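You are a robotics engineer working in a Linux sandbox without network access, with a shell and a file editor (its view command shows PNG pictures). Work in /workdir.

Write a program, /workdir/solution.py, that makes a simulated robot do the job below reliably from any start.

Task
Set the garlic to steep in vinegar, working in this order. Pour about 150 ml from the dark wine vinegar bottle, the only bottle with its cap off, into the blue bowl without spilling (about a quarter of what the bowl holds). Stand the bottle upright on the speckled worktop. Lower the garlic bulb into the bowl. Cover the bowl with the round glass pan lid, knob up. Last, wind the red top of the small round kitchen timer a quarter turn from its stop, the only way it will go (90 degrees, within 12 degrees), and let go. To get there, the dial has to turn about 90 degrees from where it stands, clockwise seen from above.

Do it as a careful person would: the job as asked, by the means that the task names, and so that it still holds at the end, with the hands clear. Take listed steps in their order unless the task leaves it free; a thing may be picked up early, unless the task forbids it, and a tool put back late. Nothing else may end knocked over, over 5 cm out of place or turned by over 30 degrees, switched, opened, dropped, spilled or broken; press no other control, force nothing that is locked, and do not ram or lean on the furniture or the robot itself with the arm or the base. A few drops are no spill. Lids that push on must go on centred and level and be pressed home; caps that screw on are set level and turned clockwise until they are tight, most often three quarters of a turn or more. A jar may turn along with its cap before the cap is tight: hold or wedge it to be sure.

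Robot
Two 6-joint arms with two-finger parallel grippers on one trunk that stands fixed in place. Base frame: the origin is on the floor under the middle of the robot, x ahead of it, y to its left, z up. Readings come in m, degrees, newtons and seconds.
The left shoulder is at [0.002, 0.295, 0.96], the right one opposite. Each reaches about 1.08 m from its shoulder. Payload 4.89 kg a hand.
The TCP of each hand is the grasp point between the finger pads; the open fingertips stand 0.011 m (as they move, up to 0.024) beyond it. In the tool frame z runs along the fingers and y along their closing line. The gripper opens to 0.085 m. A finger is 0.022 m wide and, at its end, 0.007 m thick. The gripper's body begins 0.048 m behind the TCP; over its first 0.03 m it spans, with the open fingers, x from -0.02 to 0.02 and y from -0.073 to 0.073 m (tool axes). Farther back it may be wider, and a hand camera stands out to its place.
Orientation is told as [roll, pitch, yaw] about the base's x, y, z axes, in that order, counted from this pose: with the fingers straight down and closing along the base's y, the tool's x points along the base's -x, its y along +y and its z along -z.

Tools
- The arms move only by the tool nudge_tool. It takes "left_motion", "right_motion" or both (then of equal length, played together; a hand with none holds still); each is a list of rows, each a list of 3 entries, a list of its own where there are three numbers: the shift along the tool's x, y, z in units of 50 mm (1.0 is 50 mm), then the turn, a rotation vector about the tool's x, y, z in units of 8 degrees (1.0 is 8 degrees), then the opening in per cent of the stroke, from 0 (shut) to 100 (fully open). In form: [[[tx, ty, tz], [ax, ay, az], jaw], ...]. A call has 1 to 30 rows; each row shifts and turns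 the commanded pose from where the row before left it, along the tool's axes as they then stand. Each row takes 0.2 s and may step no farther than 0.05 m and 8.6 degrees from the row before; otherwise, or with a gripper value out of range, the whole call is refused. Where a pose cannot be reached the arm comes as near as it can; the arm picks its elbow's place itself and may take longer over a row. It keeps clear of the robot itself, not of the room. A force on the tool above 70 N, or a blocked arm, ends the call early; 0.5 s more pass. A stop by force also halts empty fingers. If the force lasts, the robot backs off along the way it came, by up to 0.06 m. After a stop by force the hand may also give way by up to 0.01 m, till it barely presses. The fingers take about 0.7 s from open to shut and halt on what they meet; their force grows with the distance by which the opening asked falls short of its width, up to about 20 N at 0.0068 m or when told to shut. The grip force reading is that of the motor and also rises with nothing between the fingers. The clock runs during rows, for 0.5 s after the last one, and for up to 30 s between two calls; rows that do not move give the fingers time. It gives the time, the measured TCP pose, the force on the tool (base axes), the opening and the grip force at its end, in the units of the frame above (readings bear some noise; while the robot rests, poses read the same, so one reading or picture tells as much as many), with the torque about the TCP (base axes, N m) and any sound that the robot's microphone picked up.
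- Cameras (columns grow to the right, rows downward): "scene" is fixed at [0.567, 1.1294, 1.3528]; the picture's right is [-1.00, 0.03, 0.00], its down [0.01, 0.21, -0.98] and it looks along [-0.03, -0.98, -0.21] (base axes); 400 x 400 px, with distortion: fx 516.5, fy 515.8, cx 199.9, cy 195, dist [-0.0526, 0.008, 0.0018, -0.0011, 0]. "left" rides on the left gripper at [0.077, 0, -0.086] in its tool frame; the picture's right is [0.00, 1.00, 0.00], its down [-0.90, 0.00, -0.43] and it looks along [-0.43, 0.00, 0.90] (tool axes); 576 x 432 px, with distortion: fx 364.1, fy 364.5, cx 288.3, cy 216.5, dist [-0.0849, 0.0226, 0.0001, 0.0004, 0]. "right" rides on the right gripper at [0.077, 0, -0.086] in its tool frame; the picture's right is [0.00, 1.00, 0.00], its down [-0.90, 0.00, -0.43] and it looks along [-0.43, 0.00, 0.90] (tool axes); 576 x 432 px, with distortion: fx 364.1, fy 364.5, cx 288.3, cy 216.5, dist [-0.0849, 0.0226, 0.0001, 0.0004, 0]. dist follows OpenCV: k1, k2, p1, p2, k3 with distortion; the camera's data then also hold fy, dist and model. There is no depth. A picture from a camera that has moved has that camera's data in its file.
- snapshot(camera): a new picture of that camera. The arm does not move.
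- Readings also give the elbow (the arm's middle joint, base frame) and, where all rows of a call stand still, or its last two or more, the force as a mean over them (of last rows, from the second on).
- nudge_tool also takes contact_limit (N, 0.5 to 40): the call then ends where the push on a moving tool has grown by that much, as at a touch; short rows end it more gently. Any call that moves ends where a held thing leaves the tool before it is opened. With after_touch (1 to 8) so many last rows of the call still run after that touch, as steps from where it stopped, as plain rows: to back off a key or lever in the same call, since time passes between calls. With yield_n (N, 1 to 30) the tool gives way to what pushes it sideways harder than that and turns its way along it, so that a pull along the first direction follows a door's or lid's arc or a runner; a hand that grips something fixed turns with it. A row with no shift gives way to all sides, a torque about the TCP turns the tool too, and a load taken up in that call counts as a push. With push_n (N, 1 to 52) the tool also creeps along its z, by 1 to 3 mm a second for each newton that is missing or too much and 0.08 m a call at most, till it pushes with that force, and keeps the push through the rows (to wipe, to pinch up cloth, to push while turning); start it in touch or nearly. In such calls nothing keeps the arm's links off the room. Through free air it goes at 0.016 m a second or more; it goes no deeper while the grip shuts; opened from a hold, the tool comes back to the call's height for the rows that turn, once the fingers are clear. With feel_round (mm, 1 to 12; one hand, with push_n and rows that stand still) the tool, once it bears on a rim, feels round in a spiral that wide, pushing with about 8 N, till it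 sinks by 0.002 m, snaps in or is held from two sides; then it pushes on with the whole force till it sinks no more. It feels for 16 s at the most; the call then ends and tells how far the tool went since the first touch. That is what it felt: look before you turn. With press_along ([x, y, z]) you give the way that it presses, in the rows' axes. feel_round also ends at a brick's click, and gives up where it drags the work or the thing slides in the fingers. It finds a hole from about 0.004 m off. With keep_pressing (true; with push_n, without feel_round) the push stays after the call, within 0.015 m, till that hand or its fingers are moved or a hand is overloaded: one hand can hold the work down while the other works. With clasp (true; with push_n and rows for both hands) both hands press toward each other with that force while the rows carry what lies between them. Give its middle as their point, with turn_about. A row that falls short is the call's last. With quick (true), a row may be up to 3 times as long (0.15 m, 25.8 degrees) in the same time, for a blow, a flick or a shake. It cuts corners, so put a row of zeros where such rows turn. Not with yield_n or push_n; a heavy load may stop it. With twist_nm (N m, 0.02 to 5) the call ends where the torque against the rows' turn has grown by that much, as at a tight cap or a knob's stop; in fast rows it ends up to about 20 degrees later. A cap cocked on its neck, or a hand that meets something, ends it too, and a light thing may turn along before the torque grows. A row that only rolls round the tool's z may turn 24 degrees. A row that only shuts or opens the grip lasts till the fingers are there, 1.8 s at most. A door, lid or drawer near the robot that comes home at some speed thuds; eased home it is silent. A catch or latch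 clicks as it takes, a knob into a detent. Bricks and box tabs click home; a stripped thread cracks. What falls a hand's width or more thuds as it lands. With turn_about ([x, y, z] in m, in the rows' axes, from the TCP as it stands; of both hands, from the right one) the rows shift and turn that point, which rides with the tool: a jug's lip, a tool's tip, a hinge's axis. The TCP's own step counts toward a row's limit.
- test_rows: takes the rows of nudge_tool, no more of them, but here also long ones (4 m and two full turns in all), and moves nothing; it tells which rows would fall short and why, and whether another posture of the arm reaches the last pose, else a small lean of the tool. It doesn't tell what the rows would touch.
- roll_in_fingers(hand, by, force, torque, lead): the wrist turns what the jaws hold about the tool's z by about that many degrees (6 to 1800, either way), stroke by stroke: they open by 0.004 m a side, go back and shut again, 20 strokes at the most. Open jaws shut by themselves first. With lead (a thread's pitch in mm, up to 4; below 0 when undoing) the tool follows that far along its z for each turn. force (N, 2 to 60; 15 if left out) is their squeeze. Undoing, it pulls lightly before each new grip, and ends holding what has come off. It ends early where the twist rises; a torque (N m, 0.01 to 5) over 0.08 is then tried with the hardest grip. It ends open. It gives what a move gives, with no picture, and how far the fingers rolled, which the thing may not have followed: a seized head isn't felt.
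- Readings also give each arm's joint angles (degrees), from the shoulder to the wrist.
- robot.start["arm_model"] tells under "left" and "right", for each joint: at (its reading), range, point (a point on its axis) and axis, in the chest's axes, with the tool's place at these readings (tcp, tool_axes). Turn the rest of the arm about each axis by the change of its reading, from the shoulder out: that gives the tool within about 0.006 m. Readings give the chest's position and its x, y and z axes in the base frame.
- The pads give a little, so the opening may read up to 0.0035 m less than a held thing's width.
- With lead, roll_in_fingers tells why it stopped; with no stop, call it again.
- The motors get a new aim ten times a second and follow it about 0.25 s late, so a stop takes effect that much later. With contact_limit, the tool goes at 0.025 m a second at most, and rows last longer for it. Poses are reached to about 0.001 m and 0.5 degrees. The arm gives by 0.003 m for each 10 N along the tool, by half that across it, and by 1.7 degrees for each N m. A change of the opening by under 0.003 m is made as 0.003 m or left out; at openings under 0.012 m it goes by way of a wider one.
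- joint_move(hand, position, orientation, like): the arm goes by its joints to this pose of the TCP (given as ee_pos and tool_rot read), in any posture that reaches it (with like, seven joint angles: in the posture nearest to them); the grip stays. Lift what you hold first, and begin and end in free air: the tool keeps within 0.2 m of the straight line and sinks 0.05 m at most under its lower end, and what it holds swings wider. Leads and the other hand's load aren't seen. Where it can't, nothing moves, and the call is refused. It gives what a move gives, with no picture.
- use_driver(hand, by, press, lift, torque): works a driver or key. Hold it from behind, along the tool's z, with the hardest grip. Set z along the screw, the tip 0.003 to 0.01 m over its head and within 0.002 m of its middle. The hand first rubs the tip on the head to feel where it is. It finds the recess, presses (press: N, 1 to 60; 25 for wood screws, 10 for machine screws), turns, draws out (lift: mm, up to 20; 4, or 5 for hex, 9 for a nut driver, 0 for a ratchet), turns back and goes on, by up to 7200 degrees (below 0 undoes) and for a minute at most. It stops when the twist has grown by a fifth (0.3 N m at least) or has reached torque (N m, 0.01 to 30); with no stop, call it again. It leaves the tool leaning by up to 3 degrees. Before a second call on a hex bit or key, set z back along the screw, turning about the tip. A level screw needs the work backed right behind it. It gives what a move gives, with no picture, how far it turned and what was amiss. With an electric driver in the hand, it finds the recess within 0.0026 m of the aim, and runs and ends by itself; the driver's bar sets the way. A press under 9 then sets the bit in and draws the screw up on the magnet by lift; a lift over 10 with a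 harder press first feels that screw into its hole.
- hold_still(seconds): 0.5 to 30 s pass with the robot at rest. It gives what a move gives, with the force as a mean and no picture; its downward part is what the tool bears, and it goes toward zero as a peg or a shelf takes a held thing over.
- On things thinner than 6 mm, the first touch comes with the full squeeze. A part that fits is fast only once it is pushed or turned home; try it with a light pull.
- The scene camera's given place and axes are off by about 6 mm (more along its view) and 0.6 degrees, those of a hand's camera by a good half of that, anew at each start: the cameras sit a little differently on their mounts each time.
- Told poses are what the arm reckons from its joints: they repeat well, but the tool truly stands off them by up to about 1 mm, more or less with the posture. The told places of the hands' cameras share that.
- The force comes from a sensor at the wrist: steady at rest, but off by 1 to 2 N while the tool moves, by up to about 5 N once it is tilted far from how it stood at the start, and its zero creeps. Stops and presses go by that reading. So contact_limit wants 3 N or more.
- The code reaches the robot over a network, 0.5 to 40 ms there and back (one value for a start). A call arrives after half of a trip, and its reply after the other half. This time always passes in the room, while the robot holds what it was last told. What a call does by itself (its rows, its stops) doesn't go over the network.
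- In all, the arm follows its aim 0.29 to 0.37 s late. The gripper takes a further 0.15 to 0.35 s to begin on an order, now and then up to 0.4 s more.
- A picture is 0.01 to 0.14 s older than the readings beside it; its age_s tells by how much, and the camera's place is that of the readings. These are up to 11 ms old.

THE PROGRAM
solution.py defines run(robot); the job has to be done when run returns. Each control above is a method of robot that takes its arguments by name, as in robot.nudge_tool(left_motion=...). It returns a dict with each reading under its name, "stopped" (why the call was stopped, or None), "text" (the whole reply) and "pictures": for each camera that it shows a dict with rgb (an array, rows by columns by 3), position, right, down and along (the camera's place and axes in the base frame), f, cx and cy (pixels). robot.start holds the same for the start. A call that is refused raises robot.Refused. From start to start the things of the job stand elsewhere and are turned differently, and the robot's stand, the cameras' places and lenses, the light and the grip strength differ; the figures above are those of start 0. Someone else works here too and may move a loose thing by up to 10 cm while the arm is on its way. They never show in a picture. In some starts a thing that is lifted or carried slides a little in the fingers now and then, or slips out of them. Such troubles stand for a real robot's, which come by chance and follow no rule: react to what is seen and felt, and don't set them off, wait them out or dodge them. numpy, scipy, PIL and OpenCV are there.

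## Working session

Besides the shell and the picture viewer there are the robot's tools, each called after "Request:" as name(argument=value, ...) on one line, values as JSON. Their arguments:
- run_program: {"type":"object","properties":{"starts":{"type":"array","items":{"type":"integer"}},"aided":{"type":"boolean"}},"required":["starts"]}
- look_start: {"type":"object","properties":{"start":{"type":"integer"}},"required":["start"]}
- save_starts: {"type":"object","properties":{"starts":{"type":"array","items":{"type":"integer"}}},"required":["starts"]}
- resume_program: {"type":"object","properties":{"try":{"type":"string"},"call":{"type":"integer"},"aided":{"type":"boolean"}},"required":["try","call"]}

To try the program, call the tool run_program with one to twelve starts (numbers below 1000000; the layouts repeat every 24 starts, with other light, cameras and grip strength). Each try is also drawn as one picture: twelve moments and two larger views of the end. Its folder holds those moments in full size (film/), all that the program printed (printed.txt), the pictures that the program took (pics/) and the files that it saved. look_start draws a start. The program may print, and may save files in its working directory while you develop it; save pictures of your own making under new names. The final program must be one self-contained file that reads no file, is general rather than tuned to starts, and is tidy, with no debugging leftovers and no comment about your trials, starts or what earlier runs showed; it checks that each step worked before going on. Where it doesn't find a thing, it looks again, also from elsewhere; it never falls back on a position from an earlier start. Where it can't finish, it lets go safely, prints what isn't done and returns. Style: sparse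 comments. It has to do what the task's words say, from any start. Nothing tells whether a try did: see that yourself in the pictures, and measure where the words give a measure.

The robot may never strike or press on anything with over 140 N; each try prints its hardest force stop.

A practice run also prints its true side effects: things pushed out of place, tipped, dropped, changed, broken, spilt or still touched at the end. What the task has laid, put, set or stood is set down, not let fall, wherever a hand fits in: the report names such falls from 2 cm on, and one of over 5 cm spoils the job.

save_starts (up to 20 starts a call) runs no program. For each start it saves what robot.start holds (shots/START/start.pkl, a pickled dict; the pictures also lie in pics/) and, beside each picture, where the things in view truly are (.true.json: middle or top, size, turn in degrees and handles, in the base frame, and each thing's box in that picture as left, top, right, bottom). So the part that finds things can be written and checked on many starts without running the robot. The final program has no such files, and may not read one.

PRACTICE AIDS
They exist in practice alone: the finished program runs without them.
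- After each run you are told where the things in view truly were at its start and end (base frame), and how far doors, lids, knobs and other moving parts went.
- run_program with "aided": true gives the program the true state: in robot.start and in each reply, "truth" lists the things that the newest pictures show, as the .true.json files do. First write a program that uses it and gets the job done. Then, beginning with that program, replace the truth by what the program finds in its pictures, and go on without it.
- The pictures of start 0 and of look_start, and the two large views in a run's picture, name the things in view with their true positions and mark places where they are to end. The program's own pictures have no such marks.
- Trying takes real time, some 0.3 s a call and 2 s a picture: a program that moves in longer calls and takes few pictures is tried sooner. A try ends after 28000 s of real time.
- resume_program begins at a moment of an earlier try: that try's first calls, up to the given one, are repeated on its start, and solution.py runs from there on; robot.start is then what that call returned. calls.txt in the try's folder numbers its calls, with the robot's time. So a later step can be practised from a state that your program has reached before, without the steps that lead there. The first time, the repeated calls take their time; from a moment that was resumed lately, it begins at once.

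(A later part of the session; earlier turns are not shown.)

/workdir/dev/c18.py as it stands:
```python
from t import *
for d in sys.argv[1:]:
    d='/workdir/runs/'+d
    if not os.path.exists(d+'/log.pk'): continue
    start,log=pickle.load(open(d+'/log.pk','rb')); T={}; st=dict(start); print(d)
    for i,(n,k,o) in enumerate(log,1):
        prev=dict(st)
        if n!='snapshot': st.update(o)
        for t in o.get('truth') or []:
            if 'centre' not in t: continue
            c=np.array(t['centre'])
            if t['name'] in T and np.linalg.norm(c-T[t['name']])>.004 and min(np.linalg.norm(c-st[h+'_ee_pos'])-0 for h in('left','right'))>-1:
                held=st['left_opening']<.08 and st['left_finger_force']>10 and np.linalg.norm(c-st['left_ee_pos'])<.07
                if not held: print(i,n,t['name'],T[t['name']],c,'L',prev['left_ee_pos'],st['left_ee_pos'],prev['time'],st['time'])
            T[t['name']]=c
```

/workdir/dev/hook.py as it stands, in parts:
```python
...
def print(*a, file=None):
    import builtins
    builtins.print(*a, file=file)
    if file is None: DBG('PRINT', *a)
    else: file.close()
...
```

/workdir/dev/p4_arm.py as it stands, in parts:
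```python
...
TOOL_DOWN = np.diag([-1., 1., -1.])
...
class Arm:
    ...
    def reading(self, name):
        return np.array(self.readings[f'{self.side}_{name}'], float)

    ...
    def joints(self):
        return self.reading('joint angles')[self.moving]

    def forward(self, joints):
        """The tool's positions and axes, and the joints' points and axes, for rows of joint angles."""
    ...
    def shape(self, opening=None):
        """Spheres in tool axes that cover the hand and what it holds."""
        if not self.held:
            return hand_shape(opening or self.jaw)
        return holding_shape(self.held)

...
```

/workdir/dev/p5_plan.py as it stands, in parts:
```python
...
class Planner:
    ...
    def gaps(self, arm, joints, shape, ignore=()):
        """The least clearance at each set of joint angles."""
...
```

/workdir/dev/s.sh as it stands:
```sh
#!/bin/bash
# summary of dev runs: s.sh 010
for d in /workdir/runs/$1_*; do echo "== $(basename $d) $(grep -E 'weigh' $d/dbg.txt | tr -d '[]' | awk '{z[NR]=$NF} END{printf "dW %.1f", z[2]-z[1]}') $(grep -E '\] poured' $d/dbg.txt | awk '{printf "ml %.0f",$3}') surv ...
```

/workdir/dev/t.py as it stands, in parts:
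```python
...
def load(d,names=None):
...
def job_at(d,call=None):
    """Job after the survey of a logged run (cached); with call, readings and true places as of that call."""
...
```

Request:
run_program(starts=[6,13,2,9,8,11,12,18], aided=true)

```text
start 6: the program ran to its end; ended at 307 s after 202 calls; force stops 0; side effects: none; picture: runs/010_start6/film.png
truly, at the start (base frame, m): wine vinegar bottle middle [0.804, 0.11, 1.071], turned -159.0 degrees; cereal bowl middle [0.571, -0.143, 0.979], turned 12.0 degrees; garlic bulb middle [0.762, 0.025, 0.973], turned -90.0 degrees; saucepan lid middle [0.467, 0.063, 0.974], turned -171.0 degrees; dial middle [0.49, -0.305, 0.993], turned to 0.0 degrees (shut 0.0, open 355.0); mixer lid middle [0.72, -0.37, 1.26], turned -90.0 degrees; mixer jug middle [0.668, -0.37, 1.129], turned -90.0 degrees; kitchen timer middle [0.49, -0.305, 0.962], turned -177.0 degrees; mixer dial middle [0.529, -0.43, 0.989], turned to 0.0 degrees (shut 0.0, open 90.0); jug mixer plug middle [0.47, -0.628, 1.1], turned -180.0 degrees; jug mixer middle [0.694, -0.37, 1.101], turned -90.0 degrees; bicarbonate lid middle [0.728, -0.05, 1.061], turned -162.0 degrees; back large ring knob middle [0.39, 0.195, 0.872], turned to 0.0 degrees (shut 0.0, open 150.0)
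truly, at the end (base frame, m): wine vinegar bottle middle [0.629, 0.06, 1.071], turned -159.0 degrees; cereal bowl middle [0.571, -0.143, 0.979], turned 12.0 degrees; garlic bulb middle [0.581, -0.149, 0.981], turned 166.0 degrees; saucepan lid middle [0.57, -0.143, 1.042], turned -169.0 degrees; dial middle [0.491, -0.306, 0.993], turned to 87.4 degrees (shut 0.0, open 355.0); jug mixer plug middle [0.47, -0.628, 1.1], turned -180.0 degrees; mixer lid middle [0.72, -0.37, 1.26], turned -90.0 degrees; mixer jug middle [0.668, -0.37, 1.129], turned -90.0 degrees; mixer dial middle [0.529, -0.43, 0.989], turned to 0.0 degrees (shut 0.0, open 90.0); kitchen timer middle [0.491, -0.306, 0.962], turned 180.0 degrees; jug mixer cord middle [0.523, -0.584, 0.972]; back small ring knob middle [0.39, 0.31, 0.872], turned to 0.0 degrees (shut 0.0, open 150.0); jug mixer middle [0.694, -0.37, 1.101], turned -90.0 degrees; back large ring knob middle [0.39, 0.195, 0.872], turned to 0.0 degrees (shut 0.0, open 150.0); front small ring knob middle [0.39, 0.425, 0.872], turned to 0.0 degrees (shut 0.0, open 150.0)
truly, parts that move: dial turns from 0 (shut) to 355 (open) degrees: 0 at the start, 0 to 88.1 on the way, 87.4 at the end; mixer dial turns from 0 (shut) to 90 (open) degrees: 0 at the start, 0 to 0 on the way, 0 at the end; back large ring knob turns from 0 (shut) to 150 (open) degrees: 0 at the start, 0 to 0 on the way, 0 at the end; back small ring knob turns from 0 (shut) to 150 (open) degrees: 0 at the start, 0 to 0 on the way, 0 at the end; front small ring knob turns from 0 (shut) to 150 (open) degrees: 0 at the start, 0 to 0 on the way, 0 at the end; top corner unit drawer slides from 0 (shut) to 475 (open) mm: 0 at the start, 0 to 0 on the way, 0 at the end;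 oven temperature dial turns from 0 (shut) to 260 (open) degrees: 0 at the start, 0 to 0 on the way, 0 at the end
Done: about 164 ml poured, timer wound by 91 degrees
cpu 45 calls 202 rss 570

start 13: the program ran to its end; ended at 280 s after 182 calls; force stops 0; side effects: none; picture: runs/010_start13/film.png
truly, at the start (base frame, m): wine vinegar bottle middle [0.804, 0.11, 1.071], turned -159.0 degrees; cereal bowl middle [0.56, -0.14, 0.979], turned -90.0 degrees; corner worktop top [0.68, -0.24, 0.945], turned -90.0 degrees; garlic bulb middle [0.671, 0.083, 0.973], turned -173.0 degrees; saucepan lid middle [0.5, 0.04, 0.974], turned -90.0 degrees; dial middle [0.488, -0.292, 0.993], turned to 0.0 degrees (shut 0.0, open 355.0); front large ring knob middle [0.39, 0.54, 0.872], turned to 0.0 degrees (shut 0.0, open 150.0); kitchen timer middle [0.488, -0.292, 0.962], turned -98.0 degrees; mixer lid middle [0.72, -0.37, 1.26], turned -90.0 degrees; front small ring knob middle [0.39, 0.425, 0.872], turned to 0.0 degrees (shut 0.0, open 150.0); mixer jug middle [0.668, -0.37, 1.129], turned -90.0 degrees; mixer dial middle [0.529, -0.43, 0.989], turned to 0.0 degrees (shut 0.0, open 90.0)
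truly, at the end (base frame, m): wine vinegar bottle middle [0.782, 0.107, 1.071], turned -167.0 degrees; cereal bowl middle [0.56, -0.14, 0.979], turned -90.0 degrees; corner worktop top [0.68, -0.24, 0.945], turned -90.0 degrees; garlic bulb middle [0.559, -0.141, 0.981], turned 170.0 degrees; saucepan lid middle [0.559, -0.139, 1.042], turned -82.0 degrees; dial middle [0.488, -0.293, 0.993], turned to 88.9 degrees (shut 0.0, open 355.0); jug mixer plug middle [0.47, -0.628, 1.1], turned -180.0 degrees; mixer lid middle [0.72, -0.37, 1.26], turned -90.0 degrees; mixer jug middle [0.668, -0.37, 1.129], turned -90.0 degrees; mixer dial middle [0.529, -0.43, 0.989], turned to 0.0 degrees (shut 0.0, open 90.0); kitchen timer middle [0.488, -0.293, 0.962], turned -99.0 degrees; jug mixer cord middle [0.523, -0.584, 0.972]; jug mixer middle [0.694, -0.37, 1.101], turned -90.0 degrees; back small ring knob middle [0.39, 0.31, 0.872], turned to 0.0 degrees (shut 0.0, open 150.0); back large ring knob middle [0.39, 0.195, 0.872], turned to 0.0 degrees (shut 0.0, open 150.0); cider vinegar bottle cap middle [0.876, 0.115, 1.166], turned -99.0 degrees
truly, parts that move: dial turns from 0 (shut) to 355 (open) degrees: 0 at the start, 0 to 89.6 on the way, 88.9 at the end; front large ring knob turns from 0 (shut) to 150 (open) degrees: 0 at the start, 0 to 0 on the way, 0 at the end; front small ring knob turns from 0 (shut) to 150 (open) degrees: 0 at the start, 0 to 0 on the way, 0 at the end; mixer dial turns from 0 (shut) to 90 (open) degrees: 0 at the start, 0 to 0 on the way, 0 at the end; back small ring knob turns from 0 (shut) to 150 (open) degrees: 0 at the start, 0 to 0 on the way, 0 at the end; back large ring knob turns from 0 (shut) to 150 (open) degrees: 0 at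 the start, 0 to 0 on the way, 0 at the end; top corner unit drawer slides from 0 (shut) to 475 (open) mm: 0 at the start, 0 to 0 on the way, 0 at the end; oven temperature dial turns from 0 (shut) to 260 (open) degrees: 0 at the start, 0 to 0 on the way, 0 at the end
Done: about 153 ml poured, timer wound by 91 degrees
cpu 43 calls 182 rss 566

start 2: the program ran to its end; ended at 288 s after 193 calls; force stops 0; side effects: none; picture: runs/010_start2/film.png
truly, at the start (base frame, m): wine vinegar bottle middle [0.804, 0.11, 1.071], turned -159.0 degrees; cereal bowl middle [0.541, -0.128, 0.979], turned 13.0 degrees; corner worktop top [0.68, -0.24, 0.945], turned -90.0 degrees; garlic bulb middle [0.704, 0.075, 0.973], turned 65.0 degrees; saucepan lid middle [0.564, 0.069, 0.974], turned 91.0 degrees; dial middle [0.481, -0.457, 0.993], turned to 0.0 degrees (shut 0.0, open 355.0); mixer lid middle [0.72, -0.37, 1.26], turned -90.0 degrees; mixer jug middle [0.667, -0.37, 1.129], turned -90.0 degrees; mixer dial middle [0.529, -0.43, 0.989], turned to 0.0 degrees (shut 0.0, open 90.0); jug mixer middle [0.694, -0.37, 1.101], turned -90.0 degrees; kitchen timer middle [0.481, -0.457, 0.962], turned -172.0 degrees; bicarbonate lid middle [0.728, -0.05, 1.061], turned -162.0 degrees; soy sauce bottle cap middle [0.835, -0.185, 1.112], turned -161.0 degrees; wine vinegar bottle cap middle [0.72, -0.18, 0.954], turned -90.0 degrees; jug mixer plug middle [0.47, -0.628, 1.1], turned 180.0 degrees; olive oil bottle cap middle [0.846, -0.095, 1.218], turned -98.0 degrees
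truly, at the end (base frame, m): wine vinegar bottle middle [0.784, 0.107, 1.071], turned -159.0 degrees; cereal bowl middle [0.541, -0.128, 0.979], turned 13.0 degrees; corner worktop top [0.68, -0.24, 0.945], turned -90.0 degrees; garlic bulb middle [0.54, -0.129, 0.981], turned 34.0 degrees; saucepan lid middle [0.54, -0.128, 1.042], turned 71.0 degrees; dial middle [0.481, -0.457, 0.993], turned to 0.0 degrees (shut 0.0, open 355.0); jug mixer plug middle [0.47, -0.628, 1.1], turned 180.0 degrees; mixer lid middle [0.72, -0.37, 1.26], turned -90.0 degrees; mixer jug middle [0.667, -0.37, 1.129], turned -90.0 degrees; mixer dial middle [0.529, -0.43, 0.989], turned to 0.0 degrees (shut 0.0, open 90.0); kitchen timer middle [0.481, -0.457, 0.962], turned -172.0 degrees; jug mixer cord middle [0.523, -0.584, 0.972]; jug mixer middle [0.694, -0.37, 1.101], turned -90.0 degrees; back large ring knob middle [0.39, 0.195, 0.872], turned to 0.0 degrees (shut 0.0, open 150.0)
truly, parts that move: dial turns from 0 (shut) to 355 (open) degrees: 0 at the start, 0 to 0 on the way, 0 at the end; mixer dial turns from 0 (shut) to 90 (open) degrees: 0 at the start, 0 to 0 on the way, 0 at the end; back small ring knob turns from 0 (shut) to 150 (open) degrees: 0 at the start, 0 to 0 on the way, 0 at the end; back large ring knob turns from 0 (shut) to 150 (open) degrees: 0 at the start, 0 to 0 on the way, 0 at the end; front small ring knob turns from 0 (shut) to 150 (open) degrees: 0 at the start, 0 to 0 on the way, 0 at the end; top corner unit drawer slides from 0 (shut) to 475 (open) mm: 0 at the start, 0 to 0 on the way, 0 at the end; oven temperature dial turns from 0 (shut) to 260 (open) degrees: 0 at the start, 0 to 0 on the way, 0 at the end
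   STOPPED stopped in row 12 (right hand): the arm was blocked; the commanded pose is now the measured one
wind_timer: the right arm was held up: stopped in row 12 (right hand): the arm was blocked; the commanded pose is now the measured one
   STOPPED stopped in row 4 (right hand): the arm was blocked (forearm on something outside); the commanded pose is now the measured one
wind_timer: the right arm was held up: stopped in row 4 (right hand): the arm was blocked (forearm on something outside); the commanded pose is now the measured one
   STOPPED stopped in row 3 (right hand): the arm was blocked (forearm on something outside); the commanded pose is now the measured one
wind_timer: the right arm was held up: stopped in row 3 (right hand): the arm was blocked (forearm on something outside); the commanded pose is now the measured one
   STOPPED stopped in row 3 (right hand): the arm was blocked (forearm on something outside); the commanded pose is now the measured one
wind_timer: the right arm was held up: stopped in row 3 (right hand): the arm was blocked (forearm on something outside); the commanded pose is now the measured one
   STOPPED stopped in row 3 (right hand): the arm was blocked (forearm on something outside); the commanded pose is now the measured one
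wind_timer: the right arm was held up: stopped in row 3 (right hand): the arm was blocked (forearm on something outside); the commanded pose is now the measured one
   STOPPED stopped in row 3 (right hand): the arm was blocked (forearm on something outside); the commanded pose is now the measured one
wind_timer: the right arm was held up: stopped in row 3 (right hand): the arm was blocked (forearm on something outside); the commanded pose is now the measured one
Stopped: the right arm was held up: stopped in row 3 (right hand): the arm was blocked (forearm on something outside); the commanded pose is now the measured one. Not done: wind the timer, clear the hands
cpu 44 calls 193 rss 563

start 9: the program ran to its end; ended at 280 s after 186 calls; force stops 0; side effects: none; picture: runs/010_start9/film.png
truly, at the start (base frame, m): wine vinegar bottle middle [0.779, 0.115, 1.071], turned 95.0 degrees; cereal bowl middle [0.56, -0.14, 0.979], turned -90.0 degrees; corner worktop top [0.68, -0.24, 0.945], turned -90.0 degrees; garlic bulb middle [0.762, 0.025, 0.973], turned -90.0 degrees; saucepan lid middle [0.492, 0.062, 0.974], turned 76.0 degrees; dial middle [0.479, -0.396, 0.993], turned to 0.0 degrees (shut 0.0, open 355.0); mixer lid middle [0.72, -0.37, 1.26], turned -90.0 degrees; mixer jug middle [0.668, -0.37, 1.129], turned -90.0 degrees; mixer dial middle [0.529, -0.43, 0.989], turned to 0.0 degrees (shut 0.0, open 90.0); kitchen timer middle [0.479, -0.396, 0.962], turned 179.0 degrees; jug mixer plug middle [0.47, -0.628, 1.1], turned -180.0 degrees; back large ring knob middle [0.39, 0.195, 0.872], turned to 0.0 degrees (shut 0.0, open 150.0); bicarbonate lid middle [0.728, -0.05, 1.061], turned -162.0 degrees; jug mixer middle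 [0.694, -0.37, 1.101], turned -90.0 degrees; walnut oil bottle cap middle [0.822, 0.01, 1.195], turned -134.0 degrees; back small ring knob middle [0.39, 0.31, 0.872], turned to 0.0 degrees (shut 0.0, open 150.0)
truly, at the end (base frame, m): wine vinegar bottle middle [0.627, 0.0, 1.071], turned 106.0 degrees; cereal bowl middle [0.56, -0.14, 0.979], turned -90.0 degrees; corner worktop top [0.68, -0.24, 0.945], turned -90.0 degrees; garlic bulb middle [0.555, -0.138, 0.981], turned -79.0 degrees; saucepan lid middle [0.559, -0.141, 1.042], turned 26.0 degrees; dial middle [0.478, -0.395, 0.993], turned to 90.3 degrees (shut 0.0, open 355.0); jug mixer plug middle [0.47, -0.628, 1.1], turned -180.0 degrees; mixer lid middle [0.72, -0.37, 1.26], turned -90.0 degrees; mixer jug middle [0.668, -0.37, 1.129], turned -90.0 degrees; mixer dial middle [0.529, -0.43, 0.989], turned to 0.0 degrees (shut 0.0, open 90.0); kitchen timer middle [0.478, -0.395, 0.962], turned 179.0 degrees; jug mixer cord middle [0.523, -0.584, 0.972]; back small ring knob middle [0.39, 0.31, 0.872], turned to 0.0 degrees (shut 0.0, open 150.0); jug mixer middle [0.694, -0.37, 1.101], turned -90.0 degrees; back large ring knob middle [0.39, 0.195, 0.872], turned to 0.0 degrees (shut 0.0, open 150.0)
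truly, parts that move: dial turns from 0 (shut) to 355 (open) degrees: 0 at the start, 0 to 91.1 on the way, 90.3 at the end; mixer dial turns from 0 (shut) to 90 (open) degrees: 0 at the start, 0 to 0 on the way, 0 at the end; back large ring knob turns from 0 (shut) to 150 (open) degrees: 0 at the start, 0 to 0 on the way, 0 at the end; back small ring knob turns from 0 (shut) to 150 (open) degrees: 0 at the start, 0 to 0 on the way, 0 at the end; front small ring knob turns from 0 (shut) to 150 (open) degrees: 0 at the start, 0 to 0 on the way, 0 at the end; top corner unit drawer slides from 0 (shut) to 475 (open) mm: 0 at the start, 0 to 0 on the way, 0 at the end; oven temperature dial turns from 0 (shut) to 260 (open) degrees: 0 at the start, 0 to 0 on the way, 0 at the end; second corner unit drawer slides from 0 (shut) to 475 (open) mm: 0 at the start, 0 to 0 on the way, 0 at the end
Done: about 156 ml poured, timer wound by 91 degrees
cpu 43 calls 186 rss 565

start 8: the program ran to its end; ended at 310 s after 202 calls; force stops 0; side effects: none; picture: runs/010_start8/film.png
truly, at the start (base frame, m): wine vinegar bottle middle [0.752, 0.117, 1.071], turned -93.0 degrees; cereal bowl middle [0.538, -0.148, 0.979], turned -7.0 degrees; garlic bulb middle [0.762, 0.025, 0.973], turned -90.0 degrees; saucepan lid middle [0.513, 0.07, 0.974], turned -64.0 degrees; dial middle [0.412, -0.437, 0.993], turned to 0.0 degrees (shut 0.0, open 355.0); mixer lid middle [0.72, -0.37, 1.26], turned -90.0 degrees; front large ring knob middle [0.39, 0.54, 0.872], turned to 0.0 degrees (shut 0.0, open 150.0); mixer jug middle [0.668, -0.37, 1.129], turned -90.0 degrees; kitchen timer middle [0.412, -0.437, 0.962], turned 74.0 degrees; front small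 ring knob middle [0.39, 0.425, 0.872], turned to 0.0 degrees (shut 0.0, open 150.0); mixer dial middle [0.529, -0.43, 0.989], turned to 0.0 degrees (shut 0.0, open 90.0); jug mixer plug middle [0.47, -0.628, 1.1], turned -180.0 degrees; back small ring knob middle [0.39, 0.31, 0.872], turned to 0.0 degrees (shut 0.0, open 150.0)
truly, at the end (base frame, m): wine vinegar bottle middle [0.64, -0.048, 1.071], turned -103.0 degrees; cereal bowl middle [0.538, -0.148, 0.979], turned -7.0 degrees; corner worktop top [0.68, -0.24, 0.945], turned -90.0 degrees; garlic bulb middle [0.546, -0.161, 0.979], turned -114.0 degrees; saucepan lid middle [0.536, -0.149, 1.042], turned -33.0 degrees; dial middle [0.412, -0.437, 0.993], turned to 89.2 degrees (shut 0.0, open 355.0); jug mixer plug middle [0.47, -0.628, 1.1], turned -180.0 degrees; mixer lid middle [0.72, -0.37, 1.26], turned -90.0 degrees; mixer jug middle [0.668, -0.37, 1.129], turned -90.0 degrees; mixer dial middle [0.529, -0.43, 0.989], turned to 0.0 degrees (shut 0.0, open 90.0); kitchen timer middle [0.412, -0.437, 0.962], turned 74.0 degrees; jug mixer cord middle [0.523, -0.584, 0.972]; jug mixer middle [0.694, -0.37, 1.101], turned -90.0 degrees; back small ring knob middle [0.39, 0.31, 0.872], turned to 0.0 degrees (shut 0.0, open 150.0); back large ring knob middle [0.39, 0.195, 0.872], turned to 0.0 degrees (shut 0.0, open 150.0); cider vinegar bottle cap middle [0.876, 0.115, 1.166], turned -99.0 degrees
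truly, parts that move: dial turns from 0 (shut) to 355 (open) degrees: 0 at the start, 0 to 89.9 on the way, 89.2 at the end; front large ring knob turns from 0 (shut) to 150 (open) degrees: 0 at the start, 0 to 0 on the way, 0 at the end; front small ring knob turns from 0 (shut) to 150 (open) degrees: 0 at the start, 0 to 0 on the way, 0 at the end; mixer dial turns from 0 (shut) to 90 (open) degrees: 0 at the start, 0 to 0 on the way, 0 at the end; back small ring knob turns from 0 (shut) to 150 (open) degrees: 0 at the start, 0 to 0 on the way, 0 at the end; back large ring knob turns from 0 (shut) to 150 (open) degrees: 0 at the start, 0 to 0 on the way, 0 at the end; top corner unit drawer slides from 0 (shut) to 475 (open) mm: 0 at the start, 0 to 0 on the way, 0 at the end; oven temperature dial turns from 0 (shut) to 260 (open) degrees: 0 at the start, 0 to 0 on the way, 0 at the end
Done: about 138 ml poured, timer wound by 91 degrees
cpu 45 calls 202 rss 566

start 11: the program ran to its end; ended at 305 s after 198 calls; force stops 0; side effects: none; picture: runs/010_start11/film.png
truly, at the start (base frame, m): wine vinegar bottle middle [0.804, 0.11, 1.071], turned -159.0 degrees; cereal bowl middle [0.56, -0.14, 0.979], turned -90.0 degrees; corner worktop top [0.68, -0.24, 0.945], turned -90.0 degrees; garlic bulb middle [0.762, 0.025, 0.973], turned -90.0 degrees; saucepan lid middle [0.531, 0.068, 0.974], turned -160.0 degrees; dial middle [0.416, -0.419, 0.993], turned to 0.0 degrees (shut 0.0, open 355.0); back large ring knob middle [0.39, 0.195, 0.872], turned to 0.0 degrees (shut 0.0, open 150.0); mixer lid middle [0.72, -0.37, 1.26], turned -90.0 degrees; kitchen timer middle [0.416, -0.419, 0.962], turned 111.0 degrees; mixer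 jug middle [0.668, -0.37, 1.129], turned -90.0 degrees; mixer dial middle [0.529, -0.43, 0.989], turned to 0.0 degrees (shut 0.0, open 90.0); back small ring knob middle [0.39, 0.31, 0.872], turned to 0.0 degrees (shut 0.0, open 150.0)
truly, at the end (base frame, m): wine vinegar bottle middle [0.64, -0.024, 1.071], turned -159.0 degrees; cereal bowl middle [0.56, -0.14, 0.979], turned -90.0 degrees; corner worktop top [0.68, -0.24, 0.945], turned -90.0 degrees; garlic bulb middle [0.555, -0.143, 0.981], turned -81.0 degrees; saucepan lid middle [0.559, -0.141, 1.042], turned 150.0 degrees; dial middle [0.417, -0.42, 0.993], turned to 86.4 degrees (shut 0.0, open 355.0); jug mixer plug middle [0.47, -0.628, 1.1], turned -180.0 degrees; mixer lid middle [0.72, -0.37, 1.26], turned -90.0 degrees; mixer jug middle [0.668, -0.37, 1.129], turned -90.0 degrees; mixer dial middle [0.529, -0.43, 0.989], turned to 0.0 degrees (shut 0.0, open 90.0); kitchen timer middle [0.417, -0.42, 0.962], turned 107.0 degrees; jug mixer cord middle [0.523, -0.584, 0.972]; jug mixer middle [0.694, -0.37, 1.101], turned -90.0 degrees
truly, parts that move: dial turns from 0 (shut) to 355 (open) degrees: 0 at the start, 0 to 87 on the way, 86.4 at the end; back large ring knob turns from 0 (shut) to 150 (open) degrees: 0 at the start, 0 to 0 on the way, 0 at the end; mixer dial turns from 0 (shut) to 90 (open) degrees: 0 at the start, 0 to 0 on the way, 0 at the end; back small ring knob turns from 0 (shut) to 150 (open) degrees: 0 at the start, 0 to 0 on the way, 0 at the end; front small ring knob turns from 0 (shut) to 150 (open) degrees: 0 at the start, 0 to 0 on the way, 0 at the end; top corner unit drawer slides from 0 (shut) to 475 (open) mm: 0 at the start, 0 to 0 on the way, 0 at the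 end; oven temperature dial turns from 0 (shut) to 260 (open) degrees: 0 at the start, 0 to 0 on the way, 0 at the end; second corner unit drawer slides from 0 (shut) to 475 (open) mm: 0 at the start, 0 to 0 on the way, 0 at the end
add_garlic: the hand met something on its way to the garlic
Done: about 154 ml poured, timer wound by 91 degrees
cpu 44 calls 198 rss 562

start 12: the program ran to its end; ended at 291 s after 187 calls; force stops 0; side effects: none; picture: runs/010_start12/film.png
truly, at the start (base frame, m): wine vinegar bottle middle [0.669, 0.09, 1.071], turned -153.0 degrees; cereal bowl middle [0.56, -0.14, 0.979], turned -90.0 degrees; corner worktop top [0.68, -0.24, 0.945], turned -90.0 degrees; garlic bulb middle [0.762, 0.025, 0.973], turned -90.0 degrees; saucepan lid middle [0.5, 0.04, 0.974], turned -90.0 degrees; dial middle [0.423, -0.215, 0.993], turned to 0.0 degrees (shut 0.0, open 355.0); front large ring knob middle [0.39, 0.54, 0.872], turned to 0.0 degrees (shut 0.0, open 150.0); front small ring knob middle [0.39, 0.425, 0.872], turned to 0.0 degrees (shut 0.0, open 150.0); kitchen timer middle [0.423, -0.215, 0.962], turned 117.0 degrees; mixer lid middle [0.72, -0.37, 1.26], turned -90.0 degrees; back small ring knob middle [0.39, 0.31, 0.872], turned to 0.0 degrees (shut 0.0, open 150.0); mixer jug middle [0.667, -0.37, 1.129], turned -90.0 degrees
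truly, at the end (base frame, m): wine vinegar bottle middle [0.659, -0.025, 1.071], turned -164.0 degrees; cereal bowl middle [0.56, -0.14, 0.979], turned -90.0 degrees; corner worktop top [0.68, -0.24, 0.945], turned -90.0 degrees; garlic bulb middle [0.555, -0.134, 0.981], turned -88.0 degrees; saucepan lid middle [0.558, -0.141, 1.042], turned -141.0 degrees; dial middle [0.424, -0.216, 0.993], turned to 88.9 degrees (shut 0.0, open 355.0); jug mixer plug middle [0.47, -0.628, 1.1], turned 180.0 degrees; mixer lid middle [0.72, -0.37, 1.26], turned -90.0 degrees; mixer jug middle [0.667, -0.37, 1.129], turned -90.0 degrees; mixer dial middle [0.529, -0.43, 0.989], turned to 0.0 degrees (shut 0.0, open 90.0); kitchen timer middle [0.424, -0.216, 0.962], turned 116.0 degrees; jug mixer cord middle [0.523, -0.584, 0.972]; jug mixer middle [0.694, -0.37, 1.101], turned -90.0 degrees
truly, parts that move: dial turns from 0 (shut) to 355 (open) degrees: 0 at the start, 0 to 89.7 on the way, 88.9 at the end; front large ring knob turns from 0 (shut) to 150 (open) degrees: 0 at the start, 0 to 0 on the way, 0 at the end; front small ring knob turns from 0 (shut) to 150 (open) degrees: 0 at the start, 0 to 0 on the way, 0 at the end; back small ring knob turns from 0 (shut) to 150 (open) degrees: 0 at the start, 0 to 0 on the way, 0 at the end; back large ring knob turns from 0 (shut) to 150 (open) degrees: 0 at the start, 0 to 0 on the way, 0 at the end; mixer dial turns from 0 (shut) to 90 (open) degrees: 0 at the start, 0 to 0 on the way, 0 at the end; top corner unit drawer slides from 0 (shut) to 475 (open) mm: 0 at the start, 0 to 0 on the way, 0 at the end; oven temperature dial turns from 0 (shut) to 260 (open) degrees: 0 at the start, 0 to 0 on the way, 0 at the end
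Done: about 156 ml poured, timer wound by 91 degrees
cpu 43 calls 187 rss 563

start 18: the program ran to its end; ended at 282 s after 186 calls; force stops 0; side effects: none; picture: runs/010_start18/film.png
truly, at the start (base frame, m): wine vinegar bottle middle [0.762, 0.116, 1.071], turned -81.0 degrees; cereal bowl middle [0.471, -0.146, 0.979], turned 0.0 degrees; corner worktop top [0.68, -0.24, 0.945], turned -90.0 degrees; garlic bulb middle [0.63, -0.118, 0.973], turned -162.0 degrees; saucepan lid middle [0.503, 0.068, 0.974], turned -172.0 degrees; dial middle [0.463, -0.426, 0.993], turned to 0.0 degrees (shut 0.0, open 355.0); front large ring knob middle [0.39, 0.54, 0.872], turned to 0.0 degrees (shut 0.0, open 150.0); mixer lid middle [0.72, -0.37, 1.26], turned -90.0 degrees; front small ring knob middle [0.39, 0.425, 0.872], turned to 0.0 degrees (shut 0.0, open 150.0); mixer jug middle [0.667, -0.37, 1.129], turned -90.0 degrees; jug mixer plug middle [0.47, -0.628, 1.1], turned 180.0 degrees; mixer dial middle [0.529, -0.43, 0.989], turned to 0.0 degrees (shut 0.0, open 90.0); kitchen timer middle [0.463, -0.426, 0.962], turned 147.0 degrees; back small ring knob middle [0.39, 0.31, 0.872], turned to 0.0 degrees (shut 0.0, open 150.0)
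truly, at the end (base frame, m): wine vinegar bottle middle [0.749, 0.084, 1.071], turned -81.0 degrees; cereal bowl middle [0.471, -0.146, 0.979], turned 0.0 degrees; corner worktop top [0.68, -0.24, 0.945], turned -90.0 degrees; garlic bulb middle [0.468, -0.146, 0.981], turned -172.0 degrees; saucepan lid middle [0.47, -0.148, 1.042], turned 158.0 degrees; dial middle [0.463, -0.426, 0.993], turned to 89.9 degrees (shut 0.0, open 355.0); jug mixer plug middle [0.47, -0.628, 1.1], turned 180.0 degrees; mixer lid middle [0.72, -0.37, 1.26], turned -90.0 degrees; mixer jug middle [0.667, -0.37, 1.129], turned -90.0 degrees; mixer dial middle [0.529, -0.43, 0.989], turned to 0.0 degrees (shut 0.0, open 90.0); kitchen timer middle [0.463, -0.426, 0.962], turned 147.0 degrees; jug mixer cord middle [0.523, -0.584, 0.972]; jug mixer middle [0.694, -0.37, 1.101], turned -90.0 degrees
truly, parts that move: dial turns from 0 (shut) to 355 (open) degrees: 0 at the start, 0 to 90.6 on the way, 89.9 at the end; front large ring knob turns from 0 (shut) to 150 (open) degrees: 0 at the start, 0 to 0 on the way, 0 at the end; front small ring knob turns from 0 (shut) to 150 (open) degrees: 0 at the start, 0 to 0 on the way, 0 at the end; mixer dial turns from 0 (shut) to 90 (open) degrees: 0 at the start, 0 to 0 on the way, 0 at the end; back small ring knob turns from 0 (shut) to 150 (open) degrees: 0 at the start, 0 to 0 on the way, 0 at the end; back large ring knob turns from 0 (shut) to 150 (open) degrees: 0 at the start, 0 to 0 on the way, 0 at the end; top corner unit drawer slides from 0 (shut) to 475 (open) mm: 0 at the start, 0 to 0 on the way, 0 at the end; oven temperature dial turns from 0 (shut) to 260 (open) degrees: 0 at the start, 0 to 0 on the way, 0 at the end
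Done: about 159 ml poured, timer wound by 91 degrees
cpu 44 calls 186 rss 563
```

```bash
cd /workdir/dev; ./s.sh 010 | cut -c1-230 | grep -v "held up"; python3 c18.py 010_start{6,13,2,9,8,11,12,18} | grep -v "0.981\] L\|0.979\] L" | cut -c1-200; grep -E "^\[(17[5-9]|18[0-9])\]" ../runs/010_start2/dbg.txt | cut -c1-150 | head -12; python3 - <<'E'
import pickle
s,l=pickle.load(open('/workdir/runs/010_start2/log.pk','rb'))
for i in range(170,186):
    n,k,o=l[i-1]
    if n!='snapshot' and 'right_motion' in k: print(i,[o['right_'+a] for a in('ee_pos','tool_rot','contact_force','joint angles','elbow')],o['stopped'])
E
```

```text
== 010_start11 dW 1.1 ml 154 survey 0.71 0.78 0.61 0.91 0.81  gaps 0.0187 0.0058 0.0035 0.0592 0.0227  pour 0.0136  minroute 0.0035 above 0.0003 0.0021 -0.0002  searches 1
[139] PRINT add_garlic: the hand met something on its way to the garlic
== 010_start12 dW 0.5 ml 156 survey 0.59 0.79 0.37 0.84 0.89  gaps 0.0685 0.0046 0.0592 0.0169  pour 0.0185  minroute 0.0048 above 0.0137 0.0029 0.0002  searches 1
== 010_start13 dW 2.2 ml 153 survey 0.72 0.8 0.53 0.84 0.93  gaps 0.0215 0.0304 0.0592 0.009  pour 0.0148  minroute 0.0024 above 0.007 0.001 0.0103  searches 0
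== 010_start18 dW 1.3 ml 159 survey 0.77 0.76 0.38 0.89 0.92  gaps 0.0184 0.024 0.0592 0.0211  pour 0.0193  minroute 0.0016 above 0.0001 0.0009 0.0  searches 0
== 010_start2 dW 1.3 ml 157 survey 0.69 0.77 0.57 0.88 0.86  gaps 0.0209 0.0188 0.0592  pour 0.0203  minroute 0.0033 above 0.0 0.0004 0.0002  searches 1
[187] PRINT    STOPPED stopped in row 12 (right hand): the arm was blocked; the commanded pose is now the measured one
[188] PRINT    STOPPED stopped in row 4 (right hand): the arm was blocked (forearm on something outside); the commanded pose is now the meas
[189] PRINT    STOPPED stopped in row 3 (right hand): the arm was blocked (forearm on something outside); the commanded pose is now the meas
[190] PRINT    STOPPED stopped in row 3 (right hand): the arm was blocked (forearm on something outside); the commanded pose is now the meas
[191] PRINT    STOPPED stopped in row 3 (right hand): the arm was blocked (forearm on something outside); the commanded pose is now the meas
[192] PRINT    STOPPED stopped in row 3 (right hand): the arm was blocked (forearm on something outside); the commanded pose is now the meas
== 010_start6 dW 1.6 ml 164 survey 0.7 0.76 0.58 0.72 0.86  gaps 0.0195 0.0243 0.0592 0.006  pour 0.0227  minroute 0.0037 above -0.0001 0.0044 0.0021  searches 2
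== 010_start8 dW 0.9 ml 138 survey 0.78 0.76 0.62 0.91 0.83  gaps 0.0215 0.0072 0.0592 0.0227  pour 0.0223  minroute 0.0026 above 0.0001 0.0029 0.0025  searches 3
== 010_start9 dW 1.8 ml 156 survey 0.48 0.77 0.57 0.82 0.93  gaps 0.0221 0.0053 0.0592 0.0162  pour 0.0226  minroute 0.0019 above 0.0001 0.0025 0.0003  searches 0
/workdir/runs/010_start6
132 nudge_tool garlic bulb [0.762 0.025 0.973] [0.736 0.084 0.973] L [0.7304, 0.0823, 1.0782] [0.7363, 0.0699, 1.059] 184.4 186.7
160 nudge_tool garlic bulb [ 0.568 -0.144  0.984] [ 0.583 -0.149  0.982] L [0.5685, -0.1429, 0.9881] [0.5685, -0.1429, 0.9881] 235.6 236.9
/workdir/runs/010_start13
164 nudge_tool saucepan lid [ 0.559 -0.139  1.046] [ 0.559 -0.139  1.042] L [0.5575, -0.1392, 1.0832] [0.5575, -0.1396, 1.0829] 245.7 246.9
/workdir/runs/010_start2
158 nudge_tool saucepan lid [0.564 0.069 0.974] [0.503 0.045 0.974] L [0.5505, 0.0744, 1.0862] [0.5541, 0.0732, 1.0607] 225.8 228.3
/workdir/runs/010_start9
/workdir/runs/010_start8
160 nudge_tool saucepan lid [0.513 0.07  0.974] [0.499 0.043 0.974] L [0.4979, 0.0752, 1.0877] [0.5029, 0.073, 1.0612] 239.0 241.5
/workdir/runs/010_start11
/workdir/runs/010_start12
118 nudge_tool wine vinegar bottle [ 0.633 -0.007  1.076] [ 0.659 -0.025  1.071] L [0.6386, -0.011, 1.0544] [0.6384, -0.011, 1.0545] 163.9 165.2
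/workdir/runs/010_start18
[175]   lifted 0.0407 F [-0.2  0.1 -3.4] M [ 0.01 -0.04 -0.01] TRUE [0.503, 0.045, 0.986] 0 
[176] route left 102 gap 0.0159 ends [0.0159 0.0348] len 0.58 zmax 1.278
[178] spot bowl 1 0.41 [ 0.5415 -0.1281  0.9448] moved 1.1 home 0.41 TRUE [0.541, -0.128, 0.979] 0 
[180] spot bowl 1 0.34 [ 0.539  -0.1259  0.9448] moved 3.0 home 0.35 TRUE [0.541, -0.128, 0.979] 0 
[181] set down lid True above 0.0002 F [ 0.  -0.3 -2.5]
[184] spot lid 1 0.67 [ 0.5408 -0.1282  1.0128] moved 0.6 home 0.67 TRUE [0.54, -0.128, 1.042] 0 
[185] spot bowl 1 0.71 [ 0.5413 -0.1277  0.9448] moved 1.1 home 0.72 TRUE [0.541, -0.128, 0.979] 0 
[185] route left 103 gap 0.0763 ends [0.0929 0.104 ] len 0.43 zmax 1.28
[186] timer gaps [-0.0089  0.0095  0.0175  0.0113]
[186] route right 103 gap 0.0335 ends [0.0763 0.0335] len 0.24 zmax 1.291
[187] PRINT    STOPPED stopped in row 12 (right hand): the arm was blocked; the commanded pose is now the measured one
[187] PRINT wind_timer: the right arm was held up: stopped in row 12 (right hand): the arm was blocked; the commanded pose is now the measured one
```

View /workdir/runs/010_start2/film.png

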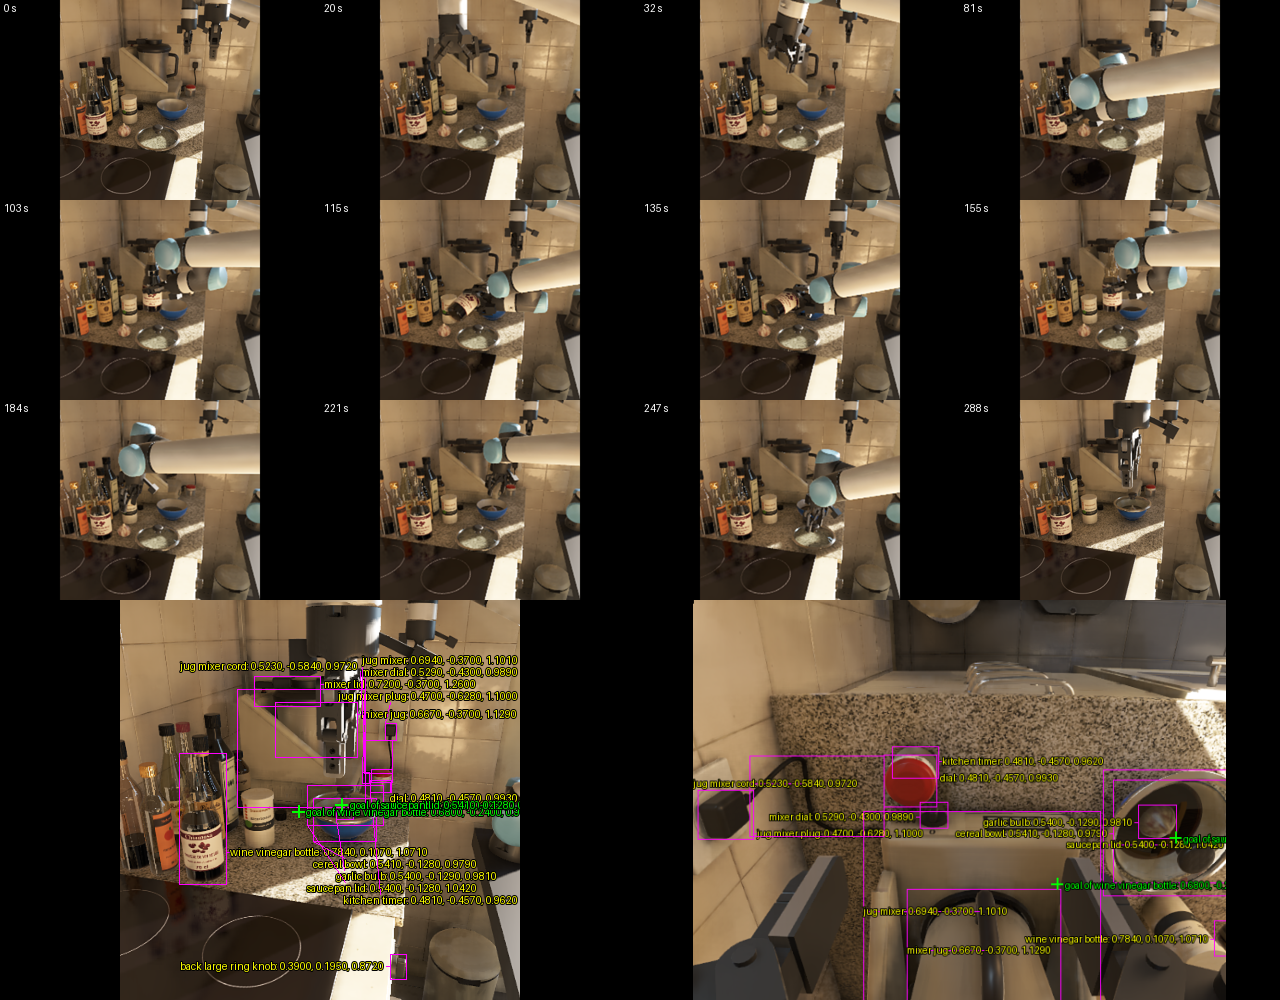

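```bash
cd /workdir/dev; cat > c21.py <<'E'
from t import *
d='010_start2'; j=job_at(d,187); a=j.right
print(a.position,a.reading('tool_rot'),a.joints,a.reading('elbow'),a.reading('contact_force')); print(a.forward(a.joints[None])[2][0])
print('gap',j.plan.gaps(a,a.joints[None],a.shape()))
for d in sys.argv[1:]:
    s,l=pickle.load(open(f'/workdir/runs/{d}/log.pk','rb')); last=None; print(d)
    for i,(n,k,o) in enumerate(l,1):
        if n=='snapshot': continue
        for t in o['truth']:
            if t['name']=='wine vinegar bottle' and .07<o['left_opening']<.081 and o['left_finger_force']>5:
                R=Rotation.from_euler('xyz',o['left_tool_rot'],degrees=True).as_matrix()@TOOL_DOWN
                c=R.T@(np.array(t['centre'])-o['left_ee_pos'])*1e3
                if last is None or np.linalg.norm(c-last)>1.8: print(' ',i,o['time'],c.round(1),'tilt',t['tilt'],'ff',o['left_finger_force'],o['left_opening'],'z',o['left_ee_pos'][2],'rot',o['left_tool_rot']); last=c
E
python3 c21.py 010_start{12,13,8,6} 009_start{5,15}
```

```text
[ 0.4587 -0.4728  1.1083] [  3.5 -16.9  51.9] [-38.1 -17.8 110.5  89.1  73.1 -91.1] [-0.038  -0.3341  1.3649] [-0.6  0.  -0.4]
[[ 0.0599 -0.42    0.96  ]
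 [ 0.145  -0.3114  0.96  ]
 [-0.038  -0.3343  1.3646]
 [ 0.2701 -0.5759  1.3462]
 [ 0.3485 -0.4761  1.3462]
 [ 0.4402 -0.511   1.2443]]
gap [0.0466]
010_start12
  39 90.7 [29.2  0.1 -8.3] tilt 0 ff 22.6 0.076 z 1.0407 rot [-1.0, 70.2, 153.9]
  41 96.3 [ 19.6   0.2 -12.2] tilt 12 ff 23.3 0.076 z 1.1194 rot [-0.9, 70.2, 153.9]
  42 97.7 [ 18.   -0.1 -13.9] tilt 15 ff 23.1 0.076 z 1.1193 rot [-0.9, 70.1, 153.9]
010_start13
  39 90.8 [29.9  0.3 -7.8] tilt 0 ff 23.5 0.0776 z 1.0402 rot [0.3, 69.7, 165.4]
  52 111.9 [27.2 -0.2 -7.4] tilt 64 ff 22.8 0.0771 z 1.0787 rot [-80.5, 23.8, 77.2]
  116 163.1 [23.8  0.8 -6.6] tilt 0 ff 21.5 0.0765 z 1.0804 rot [-0.5, 69.8, 164.5]
010_start8
  39 90.1 [28.9  0.  -8.3] tilt 0 ff 33.2 0.0777 z 1.041 rot [0.2, 69.9, 155.2]
010_start6
  39 90.2 [29.3  0.7 -7.3] tilt 0 ff 39.4 0.0777 z 1.041 rot [-0.3, 69.5, 159.4]
009_start5
  40 86.8 [28.1  2.2 -8.2] tilt 0 ff 19.7 0.0775 z 1.0418 rot [-0.7, 69.8, 154.2]
  47 104.4 [ 30.1   2.1 -10. ] tilt 60 ff 19.6 0.0775 z 1.084 rot [-78.9, 27.9, 87.9]
  99 128.7 [ 32.    1.5 -10. ] tilt 82 ff 20.0 0.0775 z 1.072 rot [-87.1, 7.2, 85.6]
  117 138.5 [ 29.2   1.9 -10.3] tilt 69 ff 18.5 0.0769 z 1.0737 rot [-82.3, 19.6, 86.7]
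  118 143.8 [27.2  2.6 -9.5] tilt 0 ff 19.1 0.0769 z 1.1202 rot [0.0, 69.8, 154.8]
  124 159.7 [21.6  2.7 -8.8] tilt 0 ff 17.1 0.0759 z 1.0477 rot [-0.1, 69.8, 154.7]
009_start15
  39 89.6 [29.1 -0.  -7.1] tilt 0 ff 31.4 0.0759 z 1.0412 rot [0.3, 70.4, 155.4]
  120 164.8 [22.5  0.1 -6. ] tilt 2 ff 30.4 0.0759 z 1.0798 rot [1.1, 70.5, 146.1]
```

```bash
cd /workdir/dev; cat c15.py; ls ../runs/005_start2 ../runs/006_start1 | tr '\n' ' '; python3 - <<'E'
import pickle,cv2,numpy as np
s,l=pickle.load(open('/workdir/runs/010_start12/log.pk','rb'))
idx=[i for i,(n,k,o) in enumerate(l,1) if n=='snapshot' and 30<i<125]
print(idx)
def im(i):
    p=list(l[i-1][2]['pictures'].values())[0]; return (255*(p['rgb']/255)**.7).astype(np.uint8)
ims=[im(i) for i in (idx[3],idx[4],idx[5],idx[25],idx[-3],idx[-2])]
cv2.imwrite('/workdir/dev/m.png',np.vstack([np.hstack(ims[:3]),np.hstack(ims[3:])])[...,::-1])
E
```

```text
from t import *
for d in sys.argv[1:]:
    d='/workdir/runs/'+d; start,log=pickle.load(open(d+'/log.pk','rb')); st=dict(start); k=0
    for i,(n,a,o) in enumerate(log,1):
        if n!='snapshot': st.update(o); continue
        t={t['name']:t for t in o['truth']}.get('wine vinegar bottle')
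        if t and .07<st['left_opening']<.08:
            k+=1
            if k%8!=1 and log[i+1][0]=='snapshot' : continue
            R=Rotation.from_euler('xyz',st['left_tool_rot'],degrees=True).as_matrix()@TOOL_DOWN
            print(i,(1e3*R.T@(np.array(t['centre'])-st['left_ee_pos'])).round(1),'tilt',t['tilt'],st['left_opening'],st['left_finger_force'],st['left_contact_force'])
    for i,(n,a,o) in enumerate(log,1):
        if a.get('contact_limit')==4: print(i,o['left_ee_pos'],o['left_tool_rot'],o['left_contact_force'],o['stopped'][:30], '| before',log[i-2][2].get('left_contact_force'),'| after',log[i][2]['left_ee_pos'],log[i][2]['left_contact_force'])
../runs/005_start2: b0.pkl b1.pkl b2.pkl b3.pkl b4.pkl b5.pkl calls.txt e.pkl film film.png l74.pkl pics printed.txt r_0.pkl r_60.pkl r_60a.pkl r_62.pkl r_62a.pkl r_64.pkl r_64a.pkl r_66.pkl r_66a.pkl r_68.pkl r_68a.pkl r_70.pkl r_70a.pkl r_72.pkl r_72a.pkl r_74.pkl r_74a.pkl r_76.pkl r_76a.pkl r_78.pkl r_78a.pkl r_80.pkl r_80a.pkl r_82.pkl r_82a.pkl r_84.pkl r_84a.pkl r_86.pkl r_86a.pkl r_end.pkl s.pkl solution.py  ../runs/006_start1: La.pkl Lb.pkl Lc.pkl Ld.pkl Le.pkl Ra.pkl Rb.pkl Rc.pkl cal.pkl calls.txt film film.png g0.pkl g1.pkl g2.pkl g3.pkl g4.pkl l0.pkl l1.pkl l2.pkl l3.pkl l3r.pkl l4.pkl pics printed.txt solution.py t-15.pkl t-45.pkl t0.pkl t1.pkl t15.pkl t2.pkl t5.pkl t6.pkl [31, 33, 35, 37, 43, 47, 49, 51, 53, 55, 57, 59, 61, 63, 65, 67, 69, 71, 73, 75, 77, 79, 81, 83, 85, 87, 89, 91, 93, 95, 97, 99, 101, 103, 105, 107, 109, 112, 120, 122, 124]
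```

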